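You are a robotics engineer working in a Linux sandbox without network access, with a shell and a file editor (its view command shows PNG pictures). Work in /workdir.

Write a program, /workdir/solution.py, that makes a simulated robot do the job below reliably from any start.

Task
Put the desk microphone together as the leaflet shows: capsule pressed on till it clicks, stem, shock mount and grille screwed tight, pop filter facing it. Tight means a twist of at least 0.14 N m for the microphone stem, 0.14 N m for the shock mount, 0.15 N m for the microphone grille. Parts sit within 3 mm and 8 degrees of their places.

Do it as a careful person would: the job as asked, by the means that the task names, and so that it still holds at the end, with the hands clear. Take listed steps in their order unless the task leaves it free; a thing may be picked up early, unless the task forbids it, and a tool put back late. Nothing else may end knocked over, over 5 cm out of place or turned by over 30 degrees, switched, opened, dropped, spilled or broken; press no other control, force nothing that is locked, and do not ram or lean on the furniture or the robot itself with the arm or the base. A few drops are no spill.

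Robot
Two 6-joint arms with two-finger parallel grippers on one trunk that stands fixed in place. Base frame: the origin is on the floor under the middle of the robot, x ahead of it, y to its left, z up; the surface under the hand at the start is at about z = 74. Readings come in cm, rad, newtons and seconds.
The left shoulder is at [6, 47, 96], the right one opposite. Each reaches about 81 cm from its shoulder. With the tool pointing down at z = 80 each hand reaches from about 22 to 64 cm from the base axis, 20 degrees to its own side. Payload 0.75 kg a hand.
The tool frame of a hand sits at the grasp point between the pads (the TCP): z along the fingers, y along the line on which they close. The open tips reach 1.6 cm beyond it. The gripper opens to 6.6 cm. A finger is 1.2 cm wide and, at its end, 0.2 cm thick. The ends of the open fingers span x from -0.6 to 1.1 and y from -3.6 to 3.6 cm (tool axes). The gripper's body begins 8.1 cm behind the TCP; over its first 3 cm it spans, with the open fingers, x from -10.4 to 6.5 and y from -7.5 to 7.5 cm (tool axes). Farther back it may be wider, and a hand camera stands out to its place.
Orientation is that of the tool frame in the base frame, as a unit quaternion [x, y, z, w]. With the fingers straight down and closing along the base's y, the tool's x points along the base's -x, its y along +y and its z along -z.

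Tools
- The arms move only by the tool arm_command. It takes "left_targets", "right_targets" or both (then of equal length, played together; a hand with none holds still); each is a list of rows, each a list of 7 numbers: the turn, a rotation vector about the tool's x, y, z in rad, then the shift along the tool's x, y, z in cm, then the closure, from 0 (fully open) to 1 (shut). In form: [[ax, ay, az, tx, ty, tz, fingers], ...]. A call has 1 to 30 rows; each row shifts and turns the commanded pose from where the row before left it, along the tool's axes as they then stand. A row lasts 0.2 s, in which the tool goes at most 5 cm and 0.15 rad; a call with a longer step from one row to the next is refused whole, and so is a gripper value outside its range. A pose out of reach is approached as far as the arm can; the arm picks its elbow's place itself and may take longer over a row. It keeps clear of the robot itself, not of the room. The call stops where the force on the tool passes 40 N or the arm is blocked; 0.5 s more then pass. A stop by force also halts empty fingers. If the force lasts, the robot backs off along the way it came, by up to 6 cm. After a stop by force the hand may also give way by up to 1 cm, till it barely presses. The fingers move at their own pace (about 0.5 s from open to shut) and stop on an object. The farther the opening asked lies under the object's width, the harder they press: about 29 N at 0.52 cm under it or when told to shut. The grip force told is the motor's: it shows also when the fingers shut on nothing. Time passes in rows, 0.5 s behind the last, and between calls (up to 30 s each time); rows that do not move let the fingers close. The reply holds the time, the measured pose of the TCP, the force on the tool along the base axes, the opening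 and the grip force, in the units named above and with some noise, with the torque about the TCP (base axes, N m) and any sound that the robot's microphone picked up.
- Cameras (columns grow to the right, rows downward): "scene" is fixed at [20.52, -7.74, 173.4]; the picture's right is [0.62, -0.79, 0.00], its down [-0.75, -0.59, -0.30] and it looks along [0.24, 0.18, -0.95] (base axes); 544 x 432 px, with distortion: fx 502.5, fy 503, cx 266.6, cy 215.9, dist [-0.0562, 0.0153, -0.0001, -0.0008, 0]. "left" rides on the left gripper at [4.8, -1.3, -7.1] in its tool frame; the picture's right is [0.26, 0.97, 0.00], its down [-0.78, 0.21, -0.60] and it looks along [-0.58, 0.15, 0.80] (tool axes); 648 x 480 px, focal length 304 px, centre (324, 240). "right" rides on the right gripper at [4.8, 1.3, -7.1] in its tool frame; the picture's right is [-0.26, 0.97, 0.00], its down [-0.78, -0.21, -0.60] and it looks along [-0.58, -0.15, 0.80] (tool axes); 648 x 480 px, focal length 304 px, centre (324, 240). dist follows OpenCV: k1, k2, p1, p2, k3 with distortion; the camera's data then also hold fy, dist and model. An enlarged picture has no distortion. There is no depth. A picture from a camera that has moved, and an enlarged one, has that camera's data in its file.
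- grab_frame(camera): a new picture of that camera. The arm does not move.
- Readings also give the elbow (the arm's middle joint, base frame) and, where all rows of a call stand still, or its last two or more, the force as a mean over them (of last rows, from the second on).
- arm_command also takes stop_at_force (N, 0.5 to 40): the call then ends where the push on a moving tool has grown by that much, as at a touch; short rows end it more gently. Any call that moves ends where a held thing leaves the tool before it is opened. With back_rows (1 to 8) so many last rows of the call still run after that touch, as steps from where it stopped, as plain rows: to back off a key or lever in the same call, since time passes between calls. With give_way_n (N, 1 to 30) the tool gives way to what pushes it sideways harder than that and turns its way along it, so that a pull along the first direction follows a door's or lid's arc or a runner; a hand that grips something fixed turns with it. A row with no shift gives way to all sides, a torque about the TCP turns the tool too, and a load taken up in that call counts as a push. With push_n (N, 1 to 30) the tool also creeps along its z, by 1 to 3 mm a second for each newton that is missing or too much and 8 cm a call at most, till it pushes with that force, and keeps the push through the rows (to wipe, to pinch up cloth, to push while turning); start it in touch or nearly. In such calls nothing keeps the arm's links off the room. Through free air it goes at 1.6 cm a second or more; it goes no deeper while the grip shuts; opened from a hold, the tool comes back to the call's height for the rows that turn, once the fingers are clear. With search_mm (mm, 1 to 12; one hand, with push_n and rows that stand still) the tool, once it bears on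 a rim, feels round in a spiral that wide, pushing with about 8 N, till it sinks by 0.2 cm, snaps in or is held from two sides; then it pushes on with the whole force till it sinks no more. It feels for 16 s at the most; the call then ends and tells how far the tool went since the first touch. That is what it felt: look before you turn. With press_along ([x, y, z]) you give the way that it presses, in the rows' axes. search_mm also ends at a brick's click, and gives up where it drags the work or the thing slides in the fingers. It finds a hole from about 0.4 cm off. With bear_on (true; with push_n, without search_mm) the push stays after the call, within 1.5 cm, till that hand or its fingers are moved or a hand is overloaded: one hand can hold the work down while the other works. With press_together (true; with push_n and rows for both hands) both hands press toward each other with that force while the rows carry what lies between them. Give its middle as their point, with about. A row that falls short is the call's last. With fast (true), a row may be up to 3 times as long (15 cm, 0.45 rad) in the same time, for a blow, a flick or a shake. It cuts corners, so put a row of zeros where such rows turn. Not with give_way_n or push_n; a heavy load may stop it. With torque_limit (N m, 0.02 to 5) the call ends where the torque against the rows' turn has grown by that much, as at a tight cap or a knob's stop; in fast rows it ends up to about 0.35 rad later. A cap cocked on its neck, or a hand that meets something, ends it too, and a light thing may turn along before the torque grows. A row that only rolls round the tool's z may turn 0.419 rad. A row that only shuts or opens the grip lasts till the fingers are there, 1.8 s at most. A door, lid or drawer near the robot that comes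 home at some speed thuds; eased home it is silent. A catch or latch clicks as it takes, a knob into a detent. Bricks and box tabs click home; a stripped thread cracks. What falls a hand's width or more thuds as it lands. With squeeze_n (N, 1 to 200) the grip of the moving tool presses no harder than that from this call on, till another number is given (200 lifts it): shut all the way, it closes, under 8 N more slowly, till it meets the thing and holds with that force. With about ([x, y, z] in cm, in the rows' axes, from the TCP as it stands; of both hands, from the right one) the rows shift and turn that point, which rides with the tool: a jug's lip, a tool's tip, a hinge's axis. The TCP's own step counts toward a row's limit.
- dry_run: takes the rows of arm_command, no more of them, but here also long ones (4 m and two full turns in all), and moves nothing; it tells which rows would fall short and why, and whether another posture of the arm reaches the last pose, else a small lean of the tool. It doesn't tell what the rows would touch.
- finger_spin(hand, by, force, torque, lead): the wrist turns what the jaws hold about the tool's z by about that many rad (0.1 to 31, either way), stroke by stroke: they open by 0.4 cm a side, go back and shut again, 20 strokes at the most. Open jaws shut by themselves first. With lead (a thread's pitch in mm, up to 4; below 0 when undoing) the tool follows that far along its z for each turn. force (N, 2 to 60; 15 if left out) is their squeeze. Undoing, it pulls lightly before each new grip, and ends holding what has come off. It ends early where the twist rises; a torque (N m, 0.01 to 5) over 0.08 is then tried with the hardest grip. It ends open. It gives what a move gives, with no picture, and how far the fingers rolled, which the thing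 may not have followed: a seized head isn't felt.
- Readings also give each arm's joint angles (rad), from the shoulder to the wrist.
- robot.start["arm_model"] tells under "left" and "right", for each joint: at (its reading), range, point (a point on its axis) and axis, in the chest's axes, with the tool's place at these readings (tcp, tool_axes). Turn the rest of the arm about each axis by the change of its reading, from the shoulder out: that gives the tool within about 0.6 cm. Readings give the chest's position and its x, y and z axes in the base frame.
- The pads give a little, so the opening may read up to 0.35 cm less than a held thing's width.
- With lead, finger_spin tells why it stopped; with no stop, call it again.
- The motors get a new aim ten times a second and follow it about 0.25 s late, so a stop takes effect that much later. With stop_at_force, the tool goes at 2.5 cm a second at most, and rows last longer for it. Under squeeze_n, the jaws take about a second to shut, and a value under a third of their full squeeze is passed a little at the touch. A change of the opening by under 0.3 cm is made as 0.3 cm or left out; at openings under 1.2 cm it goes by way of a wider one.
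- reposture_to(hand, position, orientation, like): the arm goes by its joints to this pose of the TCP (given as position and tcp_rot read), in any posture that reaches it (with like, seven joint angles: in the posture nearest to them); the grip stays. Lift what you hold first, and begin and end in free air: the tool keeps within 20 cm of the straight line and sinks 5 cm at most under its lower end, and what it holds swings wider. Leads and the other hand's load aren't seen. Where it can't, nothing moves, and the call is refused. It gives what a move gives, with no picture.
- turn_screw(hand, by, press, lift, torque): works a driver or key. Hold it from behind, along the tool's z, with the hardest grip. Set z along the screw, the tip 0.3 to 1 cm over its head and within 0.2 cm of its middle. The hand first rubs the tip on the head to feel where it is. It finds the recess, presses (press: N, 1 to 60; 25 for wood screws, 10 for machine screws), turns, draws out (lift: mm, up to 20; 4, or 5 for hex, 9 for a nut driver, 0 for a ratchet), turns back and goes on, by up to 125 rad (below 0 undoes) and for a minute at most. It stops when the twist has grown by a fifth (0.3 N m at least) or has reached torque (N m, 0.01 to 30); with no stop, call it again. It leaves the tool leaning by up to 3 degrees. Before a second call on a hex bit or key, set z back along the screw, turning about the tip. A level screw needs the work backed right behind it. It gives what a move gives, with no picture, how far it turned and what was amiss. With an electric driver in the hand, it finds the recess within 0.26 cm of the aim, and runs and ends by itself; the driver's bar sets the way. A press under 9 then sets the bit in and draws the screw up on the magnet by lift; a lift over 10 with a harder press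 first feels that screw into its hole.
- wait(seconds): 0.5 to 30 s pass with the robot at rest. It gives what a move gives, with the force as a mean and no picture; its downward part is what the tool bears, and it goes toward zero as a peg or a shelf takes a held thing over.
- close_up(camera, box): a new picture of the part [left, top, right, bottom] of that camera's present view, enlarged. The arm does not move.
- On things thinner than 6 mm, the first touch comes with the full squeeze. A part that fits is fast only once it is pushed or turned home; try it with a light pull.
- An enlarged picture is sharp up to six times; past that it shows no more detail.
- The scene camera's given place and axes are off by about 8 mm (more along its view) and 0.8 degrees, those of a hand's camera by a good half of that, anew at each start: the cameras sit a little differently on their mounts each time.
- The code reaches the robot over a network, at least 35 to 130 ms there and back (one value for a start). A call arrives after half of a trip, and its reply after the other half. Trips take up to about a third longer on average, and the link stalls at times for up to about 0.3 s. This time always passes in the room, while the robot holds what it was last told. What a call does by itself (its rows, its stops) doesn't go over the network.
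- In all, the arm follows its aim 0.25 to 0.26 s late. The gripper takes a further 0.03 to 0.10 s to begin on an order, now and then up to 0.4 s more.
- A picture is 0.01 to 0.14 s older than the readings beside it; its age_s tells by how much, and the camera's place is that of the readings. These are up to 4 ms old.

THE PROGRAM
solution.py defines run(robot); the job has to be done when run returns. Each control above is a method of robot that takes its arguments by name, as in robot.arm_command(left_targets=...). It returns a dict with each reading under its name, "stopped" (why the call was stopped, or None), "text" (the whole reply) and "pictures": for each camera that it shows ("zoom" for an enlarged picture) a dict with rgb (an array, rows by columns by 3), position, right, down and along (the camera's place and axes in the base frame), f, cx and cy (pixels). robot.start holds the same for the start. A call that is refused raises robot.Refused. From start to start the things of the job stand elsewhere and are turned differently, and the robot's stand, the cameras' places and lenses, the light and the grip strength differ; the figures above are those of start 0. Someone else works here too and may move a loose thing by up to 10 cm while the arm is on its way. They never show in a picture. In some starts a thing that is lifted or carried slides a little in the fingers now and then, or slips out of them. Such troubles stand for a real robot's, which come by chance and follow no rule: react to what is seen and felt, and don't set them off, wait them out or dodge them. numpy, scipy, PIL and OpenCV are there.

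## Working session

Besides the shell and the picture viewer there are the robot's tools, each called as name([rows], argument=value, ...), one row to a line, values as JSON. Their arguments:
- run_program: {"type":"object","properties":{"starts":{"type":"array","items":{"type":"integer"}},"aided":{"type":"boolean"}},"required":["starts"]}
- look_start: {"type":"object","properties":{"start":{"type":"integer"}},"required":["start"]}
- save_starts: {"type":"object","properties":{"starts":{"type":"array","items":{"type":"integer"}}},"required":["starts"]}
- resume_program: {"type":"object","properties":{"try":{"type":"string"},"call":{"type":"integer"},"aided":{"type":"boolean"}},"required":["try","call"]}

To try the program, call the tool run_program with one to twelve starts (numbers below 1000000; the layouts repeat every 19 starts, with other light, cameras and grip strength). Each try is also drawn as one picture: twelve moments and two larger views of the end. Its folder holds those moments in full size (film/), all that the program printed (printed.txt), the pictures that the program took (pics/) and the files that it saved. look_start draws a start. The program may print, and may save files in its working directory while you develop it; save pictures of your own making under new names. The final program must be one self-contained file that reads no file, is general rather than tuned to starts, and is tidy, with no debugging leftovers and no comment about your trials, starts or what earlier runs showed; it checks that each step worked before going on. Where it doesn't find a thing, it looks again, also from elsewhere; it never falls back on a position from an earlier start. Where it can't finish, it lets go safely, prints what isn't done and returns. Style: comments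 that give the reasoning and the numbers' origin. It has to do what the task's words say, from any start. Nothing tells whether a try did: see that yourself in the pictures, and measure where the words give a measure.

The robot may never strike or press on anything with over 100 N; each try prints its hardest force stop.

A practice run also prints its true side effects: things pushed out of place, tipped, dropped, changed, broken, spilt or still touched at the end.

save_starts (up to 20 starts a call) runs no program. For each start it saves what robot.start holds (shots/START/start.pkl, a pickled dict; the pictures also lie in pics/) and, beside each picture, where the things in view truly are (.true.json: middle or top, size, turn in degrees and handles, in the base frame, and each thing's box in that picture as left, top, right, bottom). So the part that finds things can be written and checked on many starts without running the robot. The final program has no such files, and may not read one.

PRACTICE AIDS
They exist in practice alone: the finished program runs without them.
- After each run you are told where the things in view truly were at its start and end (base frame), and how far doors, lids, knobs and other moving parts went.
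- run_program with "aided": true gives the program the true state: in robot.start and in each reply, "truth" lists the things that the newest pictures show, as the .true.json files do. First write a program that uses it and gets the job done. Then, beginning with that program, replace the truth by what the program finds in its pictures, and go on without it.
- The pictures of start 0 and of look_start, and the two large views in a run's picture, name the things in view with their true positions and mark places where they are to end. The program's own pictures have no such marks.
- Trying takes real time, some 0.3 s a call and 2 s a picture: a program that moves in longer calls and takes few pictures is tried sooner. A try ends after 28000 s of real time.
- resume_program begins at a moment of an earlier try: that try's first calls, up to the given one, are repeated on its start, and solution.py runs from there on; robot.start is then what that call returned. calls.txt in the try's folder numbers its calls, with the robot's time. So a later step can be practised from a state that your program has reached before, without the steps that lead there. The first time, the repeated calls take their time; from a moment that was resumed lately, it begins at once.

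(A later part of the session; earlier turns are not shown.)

```bash
cd /workdir; cat src/d_arm.py src/e_cell.py
```

```text
# ---------------------------------------------------------------- the arms

OPEN = 6.6
LINK_RADIUS = 4.5
# The robot's bench. Dry runs stop the fingertips at x = 17.3 and z = 83.3; the rest allows for the readings' errors.
BENCH = Solid(list(itertools.product((-30, 18), (-70, 70), (0, 84))))


def about(axis, angles):
    """Rotation matrices about y (axis 1) or z (axis 2), for one angle or many."""
    R = np.zeros(np.shape(angles) + (3, 3))
    i, j = (axis + 1) % 3, (axis + 2) % 3
    R[..., axis, axis] = 1
    R[..., i, i] = R[..., j, j] = np.cos(angles)
    R[..., j, i] = np.sin(angles)
    R[..., i, j] = -np.sin(angles)
    return R


class Chain:
    """An arm's geometry: shoulder swing and lift, elbow, and a ball wrist (twist, bend, roll).

    The left arm reads its swing, twist and roll the other way round; here both count like the right.
    """

    JOINTS = [0, 1, 3, 4, 5, 6]  # the readings' third joint is fixed

    def __init__(self, model, chest):
        points = np.array(model["point"]) + chest
        self.shoulder = points[1]
        upper = points[3] - points[1]
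        self.lengths = norm(np.array([upper, points[5] - points[3], model["tcp"] + chest - points[5]]))
        self.kink = np.arccos(upper[2] / self.lengths[0]) - model["at"][1]
        self.signs = np.where([1, 0, 0, 1, 0, 1], model["axis"][0][2], 1)
        # The ranges less a margin for the zero errors; it is least at the shoulder's lift, which far reaches need.
        margin = np.array([0.2, 0.05, 0.2, 0.2, 0.2, 0.2])
        self.limits = np.array(model["range"])[self.JOINTS].T + [margin, -margin]
        self.limits[0, 4] = 0.25  # with the wrist near straight, small turns take wild swings of twist and roll

    def links(self, q):
        """The elbow's and the wrist's places and the tool's pose, for one set of angles or many."""
        q = np.moveaxis(q, -1, 0)
        swing = about(2, q[0])
        forearm = swing @ about(1, q[1] + q[2])
        elbow = self.shoulder + self.lengths[0] * (swing @ about(1, q[1] + self.kink))[..., 2]
        wrist = elbow + self.lengths[1] * forearm[..., 2]
        T = np.zeros(q.shape[1:] + (4, 4)) + np.eye(4)
        T[..., :3, :3] = forearm @ about(2, q[3]) @ about(1, q[4]) @ about(2, q[5])
        T[..., :3, 3] = wrist + self.lengths[2] * T[..., :3, 2]
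        return elbow, wrist, T

    def tool(self, q):
        return self.links(q)[2]

    def to_wrist(self, T):
        return T[..., :3, 3] - self.lengths[2] * T[..., :3, 2] - self.shoulder

    def spare(self, T):
        """How much farther the arm could stretch at that tool pose."""
        return self.lengths[:2].sum() - norm(self.to_wrist(T))

    def angles(self, T):
        """The joint angles for one tool pose or many (stretching as far as it goes)."""
        wrist, (upper, fore, _) = self.to_wrist(T), self.lengths
        elbow = np.arccos(np.clip((norm(wrist) ** 2 - upper ** 2 - fore ** 2) / (2 * upper * fore), -1, 1))
        lift = (np.arctan2(norm(wrist[..., :2]), wrist[..., 2])
                - np.arctan2(fore * np.sin(elbow), upper + fore * np.cos(elbow)))
        R = about(1, -lift - elbow) @ about(2, -bearing(wrist)) @ T[..., :3, :3]
        twist = bearing(R[..., 2])
        R = about(2, -twist) @ R
        return np.stack([bearing(wrist), lift - self.kink, elbow + self.kink, twist,
                         np.arctan2(R[..., 0, 2], R[..., 2, 2]), np.arctan2(R[..., 1, 0], R[..., 1, 1])], -1)

    def reaches(self, T, spare=0.4):
        """Whether the joints are in range at that tool pose, with so much stretch left."""
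        q = self.angles(T)
        return (self.spare(T) >= spare) & ((q > self.limits[0]) & (q < self.limits[1])).all(-1)

    def within(self, T, spare=1.0):
        """The pose, drawn level toward the shoulder as far as it takes to leave that much stretch."""
        wrist = self.to_wrist(T)
        most = np.sqrt(max((self.lengths[:2].sum() - spare) ** 2 - wrist[2] ** 2, 0))
        return shift(wrist * [1, 1, 0] * min(0, most / norm(wrist[:2]) - 1)) @ T

    def backed(self, T, distance):
        """The pose from which the hand comes in to T: steeper than a leaning hand points, to pass over things."""
        direction = UP - T[:3, 2]
        return self.within(shift(distance * direction / norm(direction)) @ T, min(1, self.spare(T)))


class Arm:
    """One arm and its camera, moved in true poses: the readings corrected by the calibration."""

    def __init__(self, robot, side):
        self.robot, self.side = robot, side
        self.readings = robot.start
        self.chain = Chain(robot.start["arm_model"][side], np.array(robot.start["chest position"]))
        self.mount = inverse(self.read_pose()) @ camera_pose(robot.start["pictures"][side])
        self.errors = np.zeros(12)  # the joints' zero errors, then the turn and shift of the camera on its mount
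        self.forget_slack()
        self.gap = OPEN  # the opening asked for
        self.load, self.held = None, np.eye(4)  # the name of the part in the fingers, and its pose in the tool frame
        self.way = None  # how it was taken
        self.picture = None  # the camera's latest
        self.clicked = False  # whether something was heard to snap home as this arm moved

    def forget_slack(self):
        self.slack = np.zeros(6)  # how far friction leaves each joint behind its command
        self.doubt = np.full(6, 10.0)  # the variance of that estimate

    def read(self, name):
        return self.readings[f"{self.side}_{name}"]

    def read_pose(self):
        return shift(self.read("position")) @ turn(Rotation.from_quat(self.read("tcp_rot")).as_rotvec())

    @property
    def q(self):
        """The true joint angles. The pose reads finer than the joints, except with the wrist straight."""
        coarse = np.array(self.read("joint angles"))[Chain.JOINTS] * self.chain.signs
        fine = self.chain.angles(self.read_pose())
        return (fine if abs(fine - coarse).max() < 0.02 else coarse) + self.errors[:6]

    @property
    def pose(self):
        return self.chain.tool(self.q)

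    def pieces(self):
        return finger_pieces(self.pose, self.read("finger_gap"))

    def skin(self, q):
        """Points on the hand and forearm at these joint angles."""
        elbow, wrist, T = self.chain.links(q)
        line = np.r_[np.linspace(elbow, wrist, 10), np.linspace(wrist, apply(T, -12 * UP), 4)]
        tube = (line[:, None] + LINK_RADIUS * np.r_[np.eye(3), -np.eye(3)]).reshape(-1, 3)
        fingers = [apply(P, solid.corners) for solid, P in finger_pieces(T, self.read("finger_gap"))]
        return np.concatenate([tube, apply(T, GRIPPER_SKIN), *fingers])

    def distances(self, q, gap, points):
        """How far the points lie from the forearm, hand and load at these joint angles, up to 5 cm.

        The fingers work close to things and are guided by eye, so they are granted 0.7 cm.
        """
        elbow, wrist, T = self.chain.links(q)
        share = np.clip((points - wrist) @ (elbow - wrist) / self.chain.lengths[1] ** 2, 0, 1)
        distances = np.minimum(norm(points - wrist - share[:, None] * (elbow - wrist)) - LINK_RADIUS, 5)
        local = apply(inverse(T), points)
        near = (abs(local - [-2, 0, -6]) < [14, 13, 21]).all(1)
        local = local[near]
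        folded = np.c_[local[:, 0], abs(local[:, 1]) - gap / 2, local[:, 2]]
        distances[near] = np.min(
            [distances[near], norm(local - np.clip(local, -20 * UP, -13 * UP)) - LINK_RADIUS]
            + [solid.distance(local) for solid in GRIPPER] + [solid.distance(folded) + 0.7 for _, solid in FINGERS[3:]]
            + [solid.distance(apply(inverse(self.held), local)) + 0.7 for solid in SHAPES.get(self.load, [])], 0)
        return distances

    def clearance(self, q, gap, points):
        """The least distance from the points, the table and the bench."""
        _, wrist, T = self.chain.links(q)
        finger = FINGER.reshape(-1, 3) + Y * gap / 2
        tips = apply(T, np.r_[finger, finger * [1, -1, 1]])
        if self.load:
            tips = np.r_[tips, apply(T @ self.held, CORNERS[self.load]) + 0.5 * UP]
        gripper = apply(T, GRIPPER_SKIN)
        return min(tips[:, 2].min() + 0.7 - TABLE, gripper[:, 2].min() - TABLE, self.distances(q, gap, points).min(initial=5),
                   BENCH.distance(tips).min() + 1.2, BENCH.distance(gripper).min(), BENCH.distance(wrist) - LINK_RADIUS)

    def heading(self, point):
        return bearing(point - self.chain.shoulder)

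    def on_mount(self, errors):
        """The camera's true pose in the tool frame, given these errors."""
        return shift(errors[9:]) @ self.mount @ turn(errors[6:9])

    def look(self):
        data = self.robot.grab_frame(camera=self.side)["pictures"][self.side]
        self.picture = Picture(data, self.pose @ self.on_mount(self.errors), self.pieces())
        return self.picture

    def would_see(self, T, points, pieces):
        """Which points the camera would see at that tool pose, past the fingers, the load and these solids."""
        picture = copy.copy(self.picture)
        picture.pose = T @ self.on_mount(self.errors)
        picture.blockers = finger_pieces(T, self.read("finger_gap")) + pieces
        return picture.behind([(solid, T @ self.held) for solid in SHAPES[self.load]]).sees(points)

    def viewpoint(self, target, aside, lean, roll, distance):
        """A tool pose from which the camera sees the target in the upper part of its picture, above the fingers."""
        aim = self.mount[:3, :3] @ [0, -0.42, 1]
        sight = hand_pose(self.heading(target) + aside, lean)
        T = sight @ turn(UP * roll) @ aligning(aim / norm(aim), UP)
        return placed(T, target - distance * sight[:3, 2] - T[:3, :3] @ self.mount[:3, 3])

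    def send(self, steps, **options):
        """Run rows (turn and shift) with the present grip; tells why they were stopped, if they were."""
        rows = [[*map(float, step), 1 - self.gap / OPEN] for step in steps]
        for first in range(0, len(rows), 30):
            self.readings = self.robot.arm_command(**{f"{self.side}_targets": rows[first:first + 30]}, **options)
            self.clicked |= "snap" in str(self.readings.get("heard"))
            if self.readings["stopped"]:
                self.forget_slack()  # a stop resets the command to the reading
                break
        return self.readings["stopped"]

    def lag(self, q):
        """Sag and friction band of each joint (rad). Both grow with the lever of the hand's weight; the
        factors are the command less the reading, over moves in both directions at several reaches."""
        elbow, _, T = self.chain.links(q)
        out = np.array([np.cos(q[0]), np.sin(q[0]), 0])
        levers = np.array([0, (T[:3, 3] - self.chain.shoulder) @ out, (T[:3, 3] - elbow) @ out, 0, 0, 0])
        return -1e-3 * levers * [0, 0.39, 0.28, 0, 0, 0], 1e-3 * (abs(levers) * [0, 0.285, 0.25, 0, 0, 0] + [2, 0, 0, 3, 4, 3])

    def follow(self, path, touching=False, lead=1, **options):
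        """Go through these joint angles, one row each, leading every joint by its sag and friction."""
        start, slack, steps = self.q, self.slack, []
        command = self.chain.tool(start - self.errors[:6] + slack + self.lag(start)[0])
        for q in path:
            sag, band = self.lag(q)
            sense = np.clip((q - start) / 2e-3, -1, 1)
            slack = lead * (sense * band + (1 - abs(sense)) * np.clip(self.slack, -band, band))
            change = difference(command, self.chain.tool(q - self.errors[:6] + slack + sag))
            count = int(max(norm(change[:3]) / 0.145, norm(change[3:]) / 4.8)) + 1  # a row's limits
            for _ in range(count):
                steps.append((change.reshape(2, 3) @ command[:3, :3]).ravel() / count)
                command = nudged(command, change / count)
        stopped = self.send(steps, **options)
        if not stopped:
            self.slack = q + slack - self.q
        if not stopped and not touching:
            # In free air a joint that moved trails by just its band; what is left over is an error of the estimate.
            moved = self.q - start
            seen = np.where((abs(moved) > 3e-3) & (moved * (q - start) > 0), np.sign(moved) * band,
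                            np.clip(self.slack, -band, band))
            self.doubt += 0.05 + (abs(q - start).max() / 0.1) ** 2
            gain = self.doubt / (self.doubt + 1) * (seen != self.slack)
            self.slack += gain * (seen - self.slack)
            self.doubt *= 1 - gain
        return stopped

    def line(self, goal, step=1.5):
        start = self.pose
        change = difference(start, goal)
        count = int(max(norm(change[:3]) / 0.1, norm(change[3:]) / step)) + 1
        return [self.chain.angles(nudged(start, change * k / count)) for k in range(1, count + 1)]

    def arc(self, corners):
        """Joint angles from corner to corner, spaced to 1.6 cm and 0.12 rad of the tool: a stretched arm
        that is driven faster trails so far that it counts as blocked."""
        path = []
        for a, b in zip(corners, corners[1:]):
            fine = np.linspace(a, b, 60)
            T = self.chain.tool(fine)
            turned = Rotation.from_matrix(T[1:, :3, :3] @ T[:-1, :3, :3].transpose(0, 2, 1)).magnitude()
            rows = np.r_[0, np.cumsum(np.maximum(norm(np.diff(T[:, :3, 3], axis=0)) / 1.6, turned / 0.12))]
            for share in np.interp(np.linspace(0, rows[-1], int(rows[-1]) + 2)[1:], rows, np.linspace(0, 1, 60)):
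                path.append(a + (b - a) * share)
        return path

    def move(self, goal, **options):
        return self.follow(self.line(goal), **options)

    def glide(self, goal, step=1.0):
        """A straight move in short calls, each aimed anew; it keeps within about 0.1 cm of the line."""
        start = self.pose
        change = difference(start, goal)
        count = int(norm(change[3:]) / step) + 1
        for k in range(1, count + 1):
            self.move(nudged(start, change * k / count))

    def arrive(self, goal):
        """Glide to a pose that has to be met closely; tells whether it was."""
        self.glide(goal, 0.8)
        for _ in range(2):
            if norm((self.pose - goal)[:3, 3]) > 0.12:
                self.move(goal)
        return norm((self.pose - goal)[:3, 3]) < 0.5

    def ease(self):
        """Take the command back to where the arm stands, so that it neither pushes nor creeps on when jolted."""
        self.follow([self.q], touching=True, lead=0)

    def lower(self, goal, deepest, give=0.25):
        """Feel straight down through goal until the hand trails by give, which takes a few newtons, or is
        deepest below it. Returns the height over goal at which it ended."""
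        aim = height = self.pose[2, 3] - goal[2, 3]
        while height - aim < give and height > -deepest:
            aim = min(aim, height) - 0.2
            self.move(shift(UP * aim) @ goal, touching=True)
< truncated lines 290-304 >
...LLS = grid(np.arange(20, 84), np.arange(-46, 47)) + UP * TABLE


def stances(name, fallen):
    """The headings and tilts in which to look for a part. The stem is laid out lying, the others standing."""
    standing = [(heading, 0) for heading in np.arange(0, 360, 360 if name in ROUND else 8) * DEG]
    if name not in ORDER or not (fallen or name == "stem"):
        return standing
    tilts = [LYING[name]] + [54 * DEG] * (name == "mount")  # the mount also rests on the edges of its foot and cup
    lying = list(itertools.product(np.arange(0, 360, 12) * DEG, tilts))
    return standing + lying + [(0, np.pi)] * (name in CUPS)


class Cell:
    """What is known of the work place, how it is found out, and how a hand gets about in it."""

    def __init__(self, robot):
        self.robot = robot
        self.left, self.right = self.arms = Arm(robot, "left"), Arm(robot, "right")
        self.first_view = robot.start["pictures"]["scene"]
        self.scene = camera_pose(self.first_view)  # the scene camera's pose, corrected once the hands have seen the base
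        self.poses = {}  # of the parts that are not in a hand
        self.built, self.fast = ["base"], ["base"]  # the parts that are on their seats, and those that are home
        self.refuted = []  # parts and poses at which a hand has not found them
        self.at_first = None  # the scene camera's picture before anything was touched, and the parts' pixels in it
        # Points on all else that stands on the table. Until that is mapped, the hands stay 15 cm up
        # and short of the far edge, where the leaflet stands.
        self.others = CELLS[::3] + UP * np.where(CELLS[::3, :1] > 65, 27, 15)
        self.homes = {arm: self.home(arm) for arm in self.arms}

    # ---- getting about

    def obstacles(self, arm=None, without=()):
        points = [apply(T, SKIN[name]) for name, T in self.poses.items() if name not in without]
        points += [other.skin(other.q) for other in self.arms if arm and other is not arm]
        return np.concatenate([self.others, *points])

    def home(self, arm):
        """Folded up by the shoulder, swung to where the arm hides least of the table from the scene camera."""
        q = arm.chain.angles(placed(hand_pose(0), arm.chain.shoulder + [22, 0, 8]))
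        rays = np.linspace(DESK[::5], self.scene[:3, 3], 30)
        swung = [q + np.eye(6)[0] * angle * DEG for angle in (0, 25, -25, 50, -50, 75, -75)]
        return min(swung, key=lambda q: (arm.distances(q, OPEN, rays.reshape(-1, 3)) < 3).reshape(30, -1).any(0).sum())

    def route(self, arm, goal):
        """The lowest way to these joint angles that keeps 2.5 cm from everything, or as much as its ends do.

        Only a short way is direct; others pass at least 11 cm up, over any loose part that has been moved unseen.
        """
        points, start, routes = self.obstacles(arm), arm.q, []
        least = 12.6 + (GRIPS[arm.load][0] if arm.load else 0)
        options = list(itertools.product(least + np.array([0, 4, 8, 13, 19]), (0, 8, 18)))
        short = norm((arm.chain.tool(goal) - arm.pose)[:2, 3]) < 5
        for height, inward in [(0, 0)] * int(short) + options:
            vias = []
            for q in (start, goal):
                T = arm.chain.tool(q)
                T[2, 3] = max(T[2, 3], TABLE + height)
                via = arm.chain.angles(arm.chain.within(T, 0.5 + inward))
                vias.append(via if via[4] > 0.25 and abs(via - q)[3:].max() < 0.8 else np.r_[via[:3], q[3:]])
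            path = arm.arc([start, *vias, goal] if height else [start, goal])
            room = np.array([arm.clearance(q, arm.gap, points) for q in [start] + path])
            rows = np.arange(len(room))
            wanted = np.minimum(2.5, np.minimum(room[0] + 0.25 * rows, room[-1] + 0.25 * rows[::-1]) - 0.3)
            routes.append(((room - wanted).min(), path))
            if routes[-1][0] >= 0:
                break
        margin, path = max(routes, key=lambda route: route[0])
        if margin < -1.8:
            raise Trouble(f"no free way for the {arm.side} hand")
        return path

    def travel(self, arm, goal):
        """Go to these joint angles, round whatever is known."""
        for _ in range(3):
            if abs(arm.q - goal).max() < 0.01 or not arm.follow(self.route(arm, goal)):
                return
            if arm.load and arm.read("finger_gap") < 0.3:
                break
        raise Trouble(f"the {arm.side} hand was stopped on its way")

    def use(self, arm):
        """Get the other arm out of the way."""
        for other in self.arms:
            if other is not arm and abs(other.q - self.homes[other]).max() > 0.1:
                self.travel(other, self.homes[other])

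    def view(self, arm, target, aside=0, lean=30, roll=0, distance=32):
        """A picture of the target from the free viewpoint nearest to the one asked for (degrees, cm), if any."""
        asked, points = np.array([aside, lean, distance]), self.obstacles(arm)
        options = itertools.product((-25, -12, 0, 12, 25), range(10, 61, 5), (26, 29, 32, 36, 40))
        for aside, lean, distance in sorted(options, key=lambda option: norm((option - asked) / [25, 15, 8])):
            T = arm.viewpoint(target, aside * DEG, lean * DEG, roll * DEG, distance)
            q = arm.chain.angles(T)
            if arm.chain.reaches(T, 2.5) and abs(q[3]) < 1.3 and arm.clearance(q, OPEN, points) > 3:
                self.travel(arm, q)
                return [arm.look()]
        return []

    # ---- finding things

    def overview(self):
        """One sharp picture of the work area, pieced together from enlargements of the scene camera's view."""
        self.use(None)
        whole = Picture(self.first_view, camera_pose(self.first_view))
        zoom = 11 / whole.scale(DESK.mean(0))  # 11 px per cm shows the smallest part 23 px wide
        area = CELLS[CELLS[:, 0] < 80][::7] - 4 * X
        pixels = whole.project(np.r_[area, area + UP * 8])
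        pixels = pixels[whole.inside(pixels)]
        low, tile = pixels.min(0), whole.size / zoom
        size = (np.ptp(pixels, axis=0) * zoom).astype(int)
        centre = (whole.centre - low) * zoom
        canvas = np.full((size[1], size[0], 3), 128, np.uint8)
        for index in np.unique((pixels - low) // (0.9 * tile), axis=0):
            corner = np.clip(low + (0.9 * index - 0.05) * tile, 0, whole.size - tile)
            piece = self.robot.close_up(camera="scene", box=[int(v) for v in (*corner, *(corner + tile))])["pictures"]["zoom"]
            k = whole.focal * zoom / piece["f"]
            cv2.warpAffine(piece["rgb"], np.c_[np.eye(2) * k, centre - k * np.array([piece["cx"], piece["cy"]])],
                           tuple(size.tolist()), canvas, borderMode=cv2.BORDER_TRANSPARENT)
        picture = Picture(dict(rgb=canvas, f=whole.focal * zoom, cx=centre[0], cy=centre[1]), self.scene)
        if self.at_first:
            earlier, parts = self.at_first
            changed = abs(cv2.blur(picture.tints - earlier.tints, (5, 5)) / [0.25, 0.1, 0.06]).max(-1) > 1
            picture.scenery = cv2.dilate(changed | parts, None, iterations=3) == 0
        return picture

    def sweep(self, aside=0):
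        """Pictures of the whole table from the hands."""
        pictures = []
        for arm, y in ((self.left, 14), (self.right, -16)):
            self.use(arm)
            for x in (34, 48, 62):
                pictures += self.view(arm, np.array([x, y, TABLE]), aside)
        return pictures

    def look(self, arm):
        """A picture from the hand, with the other hand as a thing in the way."""
        other = self.left if arm is self.right else self.right
        return arm.look().behind(other.pieces() + [(solid, other.pose) for solid in GRIPPER])

    def pieces(self, without=()):
        return [(solid, T) for name, T in self.poses.items() if name not in without for solid in SHAPES[name]]

    def on_table(self, name):
        return name in self.poses and apply(self.poses[name], CORNERS[name])[:, 2].min() < TABLE + 0.7

    def refute(self, name, reason):
        self.refuted.append((name, self.poses[name]))
        raise Trouble(reason)

    def is_refuted(self, name, T):
        return any(other == name and norm(middle(name, P) - middle(name, T)) < 1.5 and P[:3, 2] @ T[:3, 2] > 0.9
                   for other, P in self.refuted)

    def lifted(self, name, T):
        """A pose on the table, raised onto the base's plate or the board if the part's middle is over one."""
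        point = middle(name, T) * [1, 1, 0] + UP * (TABLE + 0.5)
        over = any(solid in PLATES and solid.distance(apply(inverse(P), point)) < 0 for solid, P in self.pieces([name]))
        return shift(1.15 * UP * over) @ T

    def candidates(self, name, picture, stances):
        """Poses at which the part may be, anywhere in the picture, in any of these stances.

        The picture is searched in tiles of 4 degrees, within which the outline hardly changes.
        """
        known = picture.mask([piece for piece in self.pieces() if piece[0] not in PLATES] + picture.blockers)
        room = distance_transform_edt(picture.bare | picture.scenery | (cv2.dilate(known, None, iterations=4) > 0))
        tile, matches, poses = picture.focal / 14, [], []
        for pixel in grid(*(np.arange(tile / 2, size, tile) for size in picture.size))[:, :2]:
            spot = picture.onto(pixel, TABLE + HEIGHT[name] / 3)
            if picture.lookup(room, pixel) < 0.7 * tile and 16 < spot[0] < 78 and abs(spot[1]) < 46:
                matches += [best_match(picture, name, resting(name, spot, *stance), 0.7 * tile / picture.scale(spot))
                            for stance in stances]
        for _, T in sorted(matches, key=lambda match: -match[0]):
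            if len(poses) < 30 and all(norm(difference(T, other) * [3, 3, 3, 1, 1, 1]) > 1.5 for other in poses):
                poses.append(T)
        picture = picture.behind(self.pieces())
        found = [refined(picture, name, best_match(picture, name, self.lifted(name, T), 1)[1]) for T in poses]
        return [fit.pose for _, fit in sorted(found, key=lambda one: -one[0])[:5]]

    def judge(self, name, guess, pictures):
        """The mean likeness in the three best of the nearest pictures that show the place, and the best pose."""
        centre, found = middle(name, guess), []
        if centre[0] > 75 or abs(centre[1]) > 46 or self.is_refuted(name, guess):
            return 0, guess
        for picture in sorted(pictures, key=lambda picture: -picture.scale(centre)):
            picture = picture.behind(self.pieces([name]))
            if len(found) < 6 and picture.shows(name, guess):
                found.append(refined(picture, name, best_match(picture, name, guess, 1.5)[1]))
        found = sorted(found, key=lambda one: -one[0])[:3]
        if not found:
            return 0, guess
        # A part that has been moved can't be where the scene camera has seen something else all along.
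        scene, pose = pictures[0], found[0][1].pose
        stale = scene.lookup(scene.scenery, scene.project(apply(pose, SKIN[name]))).mean()
        return np.mean([score for score, _ in found]) * (1 - 0.4 * stale), pose

    def identify(self, names, pictures, fallen=False):
        """Search one picture after the other for these parts; all pictures judge what is found."""
        for picture in pictures:
            found = [(*self.judge(name, T, pictures), name) for name in names if name not in self.poses
                     for T in self.candidates(name, picture, stances(name, fallen))]
            for score, T, name in sorted(found, key=lambda one: -one[0]):
                apart = all(solid in PLATES or solid.distance(apply(inverse(P), middle(name, T))) > 0.3
                            for solid, P in self.pieces())
                if score > (0.25 if fallen else 0.38) and apart and name not in self.poses:
                    self.poses[name] = T

    def examine(self, name):
        """Find from three sides how a part lies, which may be any way, or leaning on something."""
        guess = self.poses[name]
        place = middle(name, guess)
        arm = min(self.arms, key=lambda arm: abs(norm((place - arm.chain.shoulder)[:2]) - 55))
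        self.use(arm)
        pictures = [picture.behind(self.pieces([name])) for aside, lean in ((-25, 50), (0, 15), (25, 50))
                    for picture in self.view(arm, place, aside, lean, distance=26)]
        pictures = [picture for picture in pictures if picture.shows(name, guess)]
        if not pictures:
            return

        def promise(T):
            return sum(evidence(picture, name, refined(picture, name, best_match(picture, name, T, 1.5)[1], 0.05)[1])
                       for picture in pictures)

        guesses = sorted((self.lifted(name, resting(name, place, *stance)) for stance in stances(name, True)), key=promise)
        fits = [best_fit(pictures, SHAPES[name], T, [0.1, 0.1, 0.15, 0.5, 0.5, 0.4], shift(middle(name, T)))
                for T in [guess] + guesses[-4:]]
        pose = max(fits, key=lambda fit: sum(evidence(picture, name, fit) for picture in pictures)).pose
        self.score = np.mean([refined(picture, name, pose)[0] for picture in pictures])
        if self.score < 0.35:
            self.refute(name, f"what was taken for the {name} is something else")
        self.poses[name] = pose

    def outside_parts(self, points):
        """Which points lie more than 1.5 cm beside every known part, seen from above."""
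        skins = np.concatenate([apply(T, SKIN[name]) for name, T in self.poses.items()])
        return KDTree(skins[:, :2]).query(points[:, :2])[0] > 1.5

    def chart(self, pictures):
        """Map what else stands about: a cell holds something up to where a picture sees the table through it."""
        voxels = CELLS[:, None] + UP * np.arange(0.5, 28)[:, None]
        free, taken = np.zeros((2, *voxels.shape[:2]))
        for picture in pictures:
            known = picture.mask(self.pieces() + picture.blockers) > 0
            pixels, scale = picture.project(voxels), picture.scale(voxels)
            inside = picture.inside(pixels)
            free += inside & (picture.lookup(distance_transform_edt(picture.bare & ~known), pixels) > 0.5 * scale)
            taken += (inside & ~picture.lookup(picture.bare, pixels)
                      & (picture.lookup(distance_transform_edt(~known), pixels) > scale))
        solid = np.cumprod(free <= 0.1 * taken, 1) > 0
        solid &= (solid & (taken > 0))[:, :3].any(1)[:, None]
        solid &= self.outside_parts(CELLS)[:, None]
        # What has other things behind it is carved too little; nothing stands free that is much taller than wide.
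        solid = solid.reshape(64, 93, -1)
        solid &= np.arange(28) < 4.5 + 3.5 * distance_transform_edt(solid[..., 0])[..., None]
        self.others = voxels[(solid & ~binary_erosion(solid, border_value=1)).reshape(free.shape)]
```

```bash
cd /workdir; tail -n 14 src/d_arm.py; head -n 8 src/e_cell.py; cat src/f_plan.py
```

```text
        """Feel straight down through goal until the hand trails by give, which takes a few newtons, or is
        deepest below it. Returns the height over goal at which it ended."""
        aim = height = self.pose[2, 3] - goal[2, 3]
        while height - aim < give and height > -deepest:
            aim = min(aim, height) - 0.2
            self.move(shift(UP * aim) @ goal, touching=True)
            height = self.pose[2, 3] - goal[2, 3]
        return height

    def fingers(self, gap):
        self.gap = min(gap, OPEN)
        self.send([np.zeros(6)])
        return self.read("finger_gap")



# ---------------------------------------------------------------- the work place

ORDER = ("stem", "mount", "body", "capsule", "grille", "foam", "post", "filter")  # as in the leaflet
LYING = {name: 90 * DEG for name in ORDER} | {"stem": 100 * DEG, "filter": 93 * DEG}  # the tilt of a part on its side
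CELLS = grid(np.arange(20, 84), np.arange(-46, 47)) + UP * TABLE



# ---------------------------------------------------------------- choosing grips and places

# What each part goes on, how high its underside is over that one's at first touch and when home, and how far
# it may stand over its home until it is screwed or pressed.
Seat = collections.namedtuple("Seat", "support rim home rise")
SEATS = {"stem": Seat("base", 3.2, 2.2, 0.55), "mount": Seat("stem", 4.6, 3.7, 0.5),
         "body": Seat("mount", 4.4, 1.65, 0), "capsule": Seat("body", 9.15, 8.45, 0.3),
         "grille": Seat("body", 8.4, 7.85, 0.3), "foam": Seat("grille", 4.4, 0.2, 3.2),
         "post": Seat("base", 2.8, 1.3, 0), "filter": Seat("post", 11.7, 10.2, 0)}
# Where a part is carried: the height over its underside and its width there. The base is slid by its stud.
GRIPS = {"base": (3.45, 0.7), "stem": (2.6, 1.8), "mount": (3.2, 5.4), "body": (6.3, 4.1), "capsule": (1.5, 2.0),
         "grille": (2.6, 4.1), "foam": (3.0, 5.6), "post": (9.4, 1.2), "filter": (9.0, 0.7)}
# The same near the foot, for a part that lies or stands on its head.
LOW_GRIPS = {"stem": (0.7, 2.6), "mount": (2.5, 5.4), "capsule": (0.4, 2.0), "filter": (1.1, 1.7)}
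# The same for turning the screwed parts, whose axis must then be the tool's: the TCP's height when they are home.
TWISTS = {"stem": (2.2, 2.6), "mount": (3.9, 5.4), "grille": (2.8, 4.1)}
PAD = np.array([0.5, 0, 0.6])  # the middle of the pads, in the tool frame
TWIST_AXIS = 0.3 * X  # the pads end 0.25 cm beside the roll axis, so a screw is held a little farther in
TURNS = {"base": 1, "post": 4, "filter": 2}  # how many turns about its axis leave a part alike; round ones get 36
SAFE = 39  # from this x on, a part that falls is unlikely to roll over the table's edge, 20 cm away
STROKE = 2.2  # the roll joint turns screws between minus and plus this angle

Grasp = collections.namedtuple("Grasp", "tool width cost")  # the tool's pose in the part's frame
Way = collections.namedtuple("Way", "cost arm grasp pose key")  # an arm's hold on a part at a pose


def grasps(name):
    """The fingers close across the part's axis and lean along it. Steep leans serve for a part that lies;
    a thin one is then taken with the very tips, which must stay off the table."""
    headings = range(0, {"base": 360, "post": 90}.get(name, 1), 15)
    most = 50 if name == "base" else 150 if name in CUPS else 120
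    found = []
    for heading, lean in itertools.product(headings, range(-most, most + 1, 10)):
        backs = (0, 0.45, 0.85) if name in ("stem", "capsule", "post") and abs(lean) > 30 else (0,)
        low = lean > 60 if name == "stem" else abs(lean) > 100 and name in ("mount", "capsule")
        for (height, width), back in itertools.product([GRIPS[name]] + ([LOW_GRIPS[name]] if low else []), backs):
            centre = UP * height + STUD * (name == "base")
            tool = shift(centre) @ hand_pose(heading * DEG, lean * DEG) @ shift(-PAD - UP * back)
            found.append(Grasp(tool, width, 5 * back + (heading > 0 and name == "post") / 2))
    for lean in range(40, 91, 10) if name == "filter" else ():  # its disc lies flat, so the foot is all there is
        height, width = LOW_GRIPS[name]
        found.append(Grasp(shift(UP * height) @ hand_pose(90 * DEG, lean * DEG) @ shift(-PAD - UP * 0.45), width, 3))
    return found


GRASPS = {name: grasps(name) for name in GRIPS}


def opening(width):
    return min(width + 1.6, OPEN)


def seat(name, poses):
    """The part's pose when home, upright over the top of its support."""
    support, rim, home, _ = SEATS[name]
    axis = {"stem": STUD, "post": PEG}.get(name, 0)
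    top = apply(poses[support], axis + UP * rim)
    return shift(top + UP * (home - rim)) @ turn(UP * bearing(poses["base" if name in ROUND else support][:2, 0]))


def assembled(base, before=None):
    """The poses of the parts that are on the base when the turn of that part comes, or at the end."""
    poses = {"base": base}
    for name in itertools.takewhile(lambda name: name != before, ORDER):
        poses[name] = seat(name, poses)
    return poses


BUILT = assembled(np.eye(4))


def twisting_pose(arm, name, part, roll):
    """The hand upright over a screwed part, with its roll joint at that angle."""
    centre = apply(part, UP * TWISTS[name][0])
    return placed(hand_pose(arm.heading(centre) - roll), centre) @ shift(-TWIST_AXIS)


def effort(arm, T):
    """Upright hands with the camera on the near side, and joints far from their ends, are the most exact."""
    twist, bend, roll = np.moveaxis(arm.chain.angles(T), -1, 0)[3:]
    terms = [np.arccos(np.clip(-T[..., 2, 2], -1, 1)) / 0.8, twist / 1.2, roll / 2.5,
             np.maximum(0, 6 - arm.chain.spare(T)) / 3, np.maximum(0, 0.6 - bend) / 0.25]
    return np.square(terms).sum(0) + np.maximum(0, 2 * T[..., 2, 0])


def crowding(arm, T, gap, points):
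    """The cost of the hand's least clearance as it comes in to T: none from 2.5 cm on, endless under 0.8."""
    least = 2.5
    for back in (0, 3, 7):
        pose = arm.chain.backed(T, back)
        least = min(least, arm.clearance(arm.chain.angles(pose), gap, points) if arm.chain.reaches(pose, 0.3) else 0)
        if least < 0.8:
            return np.inf
    return (2.5 - least) ** 2


class Holds:
    """The ways to hold a part at a pose among these points, and to lift it straight from there.

    Their efforts are known at once, for each arm, grasp and turn about the part's axis; the dearer
    clearance is worked out only for those that come into question.
    """

    def __init__(self, arms, name, pose, points, lift=2.5, setbacks=np.zeros((1, 1))):
        self.arms, self.grasps, self.known = arms, GRASPS[name], {}
        self.points = points[(norm(points - pose[:3, 3]) < 28) | (points[:, 2] > TABLE + 12)]
        count = TURNS.get(name, 36)
        self.variants = np.array([pose @ turn(UP * 2 * np.pi * k / count) for k in range(count)])
        tools = self.variants @ np.array([[grasp.tool] for grasp in self.grasps])
        # The hand points down, and closes level or, on a round part that lies, nearly so.
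        slant = abs(tools[..., 2, 1])
        fitting = (tools[..., 2, 2] < -0.45) & (slant < (0.55 if name in ROUND else 0.1))
        self.efforts = np.full((2, *fitting.shape), np.inf)
        for efforts, arm in zip(self.efforts, arms):
            T = tools[fitting]
            possible = arm.chain.reaches(T) & (arm.chain.spare(shift(lift * UP) @ T) > 0.3)
            efforts[fitting] = np.where(possible, effort(arm, T), np.inf)
        self.efforts += 5 * slant + [[grasp.cost] for grasp in self.grasps] + setbacks[..., None]

    def way(self, key):
        """The cheapest way for one arm and grasp."""
            arm, grasp, efforts = self.arms[key[0]], self.grasps[key[1]], self.efforts[key]
            best = Way(np.inf, arm, grasp, None, key)
            for k in np.argsort(efforts):
                if efforts[k] >= best.cost:
                    break
                cost = efforts[k] + crowding(arm, self.variants[k] @ grasp.tool, opening(grasp.width), self.points)
                if cost < best.cost:
                    best = Way(cost, arm, grasp, self.variants[k], key)
            self.known[key] = best


def cheapest(*holds, limit=np.inf):
    """The least joint cost under limit (or else inf), and the ways, of holds that share arm and grasp."""
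    bounds, best = sum(one.efforts.min(-1) for one in holds), (np.inf, *[None] * len(holds))
    for key in sorted(np.ndindex(bounds.shape), key=bounds.item):
        if bounds[key] >= min(limit, best[0]):
            break
        if holds[0].way(key).cost < np.inf:
            ways = [one.way(key) for one in holds]
            if sum(way.cost for way in ways) < min(limit, best[0]):
                best = (sum(way.cost for way in ways), *ways)
    return best


class Planner(Cell):
    """Chooses which hand takes a part and how, where the microphone is built, and where parts wait."""

    def __init__(self, robot):
        super().__init__(robot)
        self.spot = None  # where the stud is to be
        # Extra costs, by arm and grasp, of holds that have failed in taking a part, and in seating it.
        self.missed, self.misled = ({name: np.zeros((2, len(GRASPS[name]))) for name in GRASPS} for _ in range(2))

    @contextlib.contextmanager
    def blaming(self, setbacks, name, way, trouble):
        """After that trouble, this hold and those like it count dearer, so that it isn't simply repeated."""
        try:
            yield
        except trouble:
            setbacks[name][way.key[0], [grasp.tool[:3, 2] @ way.grasp.tool[:3, 2] > 0.95 for grasp in GRASPS[name]]] += 3
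            raise

    @property
    def site(self):
        """The base's pose when it has been slid to the spot."""
        return shift((self.spot - apply(self.poses["base"], STUD)) * [1, 1, 0]) @ self.poses["base"]

    def cloud(self, poses, without=()):
        return np.concatenate([self.others] + [apply(T, SKIN[name]) for name, T in poses.items() if name not in without])

    def holds(self, name, pose=None, poses=None):
        """The holds on the part where it is, or at that pose, with the others where they are, or at poses."""
        points = self.cloud(poses or self.poses, [name])
        if pose is None:
            return Holds(self.arms, name, self.poses[name], points, setbacks=self.missed[name])
        return Holds(self.arms, name, pose, points)

    def seatings(self, name, poses):
        """The holds in which the part can be seated."""
        lift = SEATS[name].rim - SEATS[name].home + 1.5
        return Holds(self.arms, name, seat(name, poses), self.cloud(poses, [name]), lift, self.misled[name])

    def steadying(self, poses):
        """The cost and the tool pose of the left hand's hold on the body: level, between mount and grille."""
        centre, points, options = poses["body"][:3, 3] + 5.3 * UP, self.cloud(poses, ROUND[:5]), []
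        for aside in np.arange(-40, 41, 10) * DEG:
            T = placed(hand_pose(self.left.heading(centre) + aside, 88 * DEG), centre) @ shift(-0.4 * X)
            options.append((effort(self.left, T) / 10 + crowding(self.left, T, OPEN, points), T))
        return min(options, key=lambda option: option[0])

    def hindrance(self, site):
        """A function that tells how far points lie outside the base's lane and the hands' room round the stud."""
        base, stud = self.poses["base"], apply(site, STUD)
        rim = apply(base, SKIN["base"][SKIN["base"][:, 2] < 0.3])[:, :2]
        lane = KDTree(np.linspace(rim, rim + (site - base)[:2, 3], 20).reshape(-1, 2))
        return lambda points: np.minimum(lane.query(points[:, :2])[0] - 1.8, norm((points - stud)[:, :2]) - 9)

    def in_the_way(self, site):
        outside = self.hindrance(site)
        return [name for name in ROUND
                if name not in self.built and outside(apply(self.poses[name], SKIN[name])).min() < 0]

    def choose_site(self):
        """The right hand must stand upright over the grille with room to turn, the left reach the body from
        the side, and the post and filter come straight from their board. Few parts should have to be moved."""
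        base, sites = self.poses["base"], []
        racked = {name: self.poses[name] for name in RACKED if name in self.poses and name not in self.built}
        fixed = self.cloud(racked)
        tolls = {name: 1 if cheapest(self.holds(name))[0] < np.inf else 6 for name in ROUND if name not in self.built}
        for spot in [apply(base, STUD), *grid(np.arange(31, 50, 2), np.arange(-24, 7, 2))]:
            site = shift((spot - apply(base, STUD)) * [1, 1, 0]) @ base
            spare = self.right.chain.spare(twisting_pose(self.right, "grille", assembled(site)["grille"], 0))
            way = norm(site[:3, 3] - base[:3, 3])
            if spare > 2.5 and self.hindrance(site)(fixed[fixed[:, 2] < TABLE + 4]).min(initial=1) > 0:
                risks = (max(0, 7 - spare) / 3) ** 2 + max(0, SAFE - spot[0]) / 3
                sites.append((sum(map(tolls.get, self.in_the_way(site))) + way / 15 + risks, site))
        picks = {name: Holds(self.arms, name, racked[name], self.cloud(racked, [name, "post"]))
                 for name in racked.keys() - {"board"}}
        best = (np.inf, None)
        for cost, site in sorted(sites, key=lambda one: one[0]):
            if cost + 2 > best[0]:  # the holds cost this much at the least
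                break
            poses = assembled(site)
            if "grille" not in self.fast:
                twists = [twisting_pose(self.right, "stem", poses["stem"], roll) for roll in np.linspace(-1, 1, 9) * STROKE]
                cost += 2 * max(crowding(self.right, T, OPEN, fixed) for T in twists) + self.steadying(poses | racked)[0]
            for name, holds in picks.items():
                if cost < best[0]:
                    seatings = self.seatings(name, assembled(site, name))
                    cost += min(cheapest(holds, seatings, limit=20)[0], cheapest(seatings)[0] + 20)
            best = min(best, (cost, site), key=lambda one: one[0])
        if best[1] is None:
            raise Trouble("there is no room to build the microphone")
        self.spot = apply(best[1], STUD)

    def leg(self, handle):
        """A hold on that part of the microphone and how far it can slide it toward the site, the farther the better."""
        holds, points = self.holds(handle), self.obstacles(without=self.built)
        way = (self.site - self.poses["base"])[:3, 3]
        steps, best = np.linspace(0, way, int(norm(way) / 3) + 2), (np.inf, None, None)
        for key in sorted(np.ndindex(holds.efforts.shape[:2]), key=holds.efforts.min(-1).item):
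            if holds.efforts[key].min() + 3 >= best[0]:
                break
            worst, arm, grasp, pose, _ = pick = holds.way(key)
            for k, step in enumerate(steps[1:] if worst < np.inf else [], 1):
                T = shift(step) @ pose @ grasp.tool
                worst = max(worst, effort(arm, T) + crowding(arm, T, opening(grasp.width), points))
                if worst + 3 >= best[0]:
                    break
                best = min(best, ((worst + 3) * (len(steps) - 1) / k, pick, step), key=lambda one: one[0])
        if best[1] is None:
            raise Trouble("no hand can slide the base")
        return best[1:]

    def onward(self, name):
        """The poses of all parts when this one's turn comes."""
        return self.poses | assembled(self.site, name)

    def carriage(self, name, pose=None):
        """The cost, the pick and the put of taking the part to its seat in one hold, when its turn comes."""
        later = self.onward(name)
        return cheapest(self.holds(name, pose, later), self.seatings(name, later))

    def obstructor(self, name, movable):
        """Of these parts, the one most in the way of an arm that is to take this one, and points on that arm."""
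        _, way = cheapest(self.holds(name, None, {other: T for other, T in self.poses.items() if other not in movable}))
        if not way or not movable:
            return None, ()
        q = way.arm.chain.angles(way.arm.chain.backed(way.pose @ way.grasp.tool, 1))
        rooms = {other: way.arm.distances(q, OPEN, apply(self.poses[other], SKIN[other])).min() for other in movable}
        nearest = min(rooms, key=rooms.get)
        return (nearest, way.arm.skin(q)) if rooms[nearest] < 4 else (None, ())

    def spots(self, name, near, avoid=()):
        """Free spots for the part: near that place, with room round them, off the points to avoid, and about
        48 cm from a shoulder, where that hand can lean any way."""
        spots = grid(np.arange(29, 57, 3), np.arange(-35, 30, 3)) + UP * TABLE
        room = KDTree(np.vstack([self.cloud(self.poses, [name]), *avoid])[:, :2]).query(spots[:, :2])[0]
        room = np.minimum(room - 2.5, self.hindrance(self.site)(spots)) - RADIUS[name]
        reach = np.min([abs(norm((spots - arm.chain.shoulder)[:, :2]) - 48) for arm in self.arms], 0)
        risks = np.maximum(0, 5 - room) / 2 + np.maximum(0, SAFE - spots[:, 0]) / 10
        order = np.argsort(norm(spots - near) / 20 + reach / 6 + risks)
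        return spots[order[room[order] > 0.5]]

    def staging(self, name, avoid):
        """A pick and a put that stand the part on a free spot, or else lay it there so that it can be stood up."""
        picks, later, spots = self.holds(name), self.onward(name), self.spots(name, self.poses[name][:3, 3], avoid)
        seatings, best = self.seatings(name, later), (np.inf, None, None)
        for rank, spot in enumerate(spots[:80:2]):
            pose = resting(name, spot)
            cost, pick, put = cheapest(picks, self.holds(name, pose), limit=best[0] - rank / 4)
            if cost < np.inf:
                cost += rank / 4 + min(30, cheapest(self.holds(name, pose, later), seatings, limit=30)[0])
                best = min(best, (cost, pick, put), key=lambda one: one[0])
        for spot in spots[:20:2] if best[1] is None else []:
            standing = self.holds(name, resting(name, spot))
            for heading in np.arange(0, 360, 15) * DEG:
                lying = self.holds(name, resting(name, spot, heading, LYING[name]))
                cost, pick, put = cheapest(picks, lying, limit=best[0])
                if cost < np.inf:
                    cost += cheapest(lying, standing, limit=best[0] - cost)[0]
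                    best = min(best, (cost, pick, put), key=lambda one: one[0])
        if best[1] is None:
            raise Trouble(f"no hand can set the {name} down anywhere")
        return best[1:]
```

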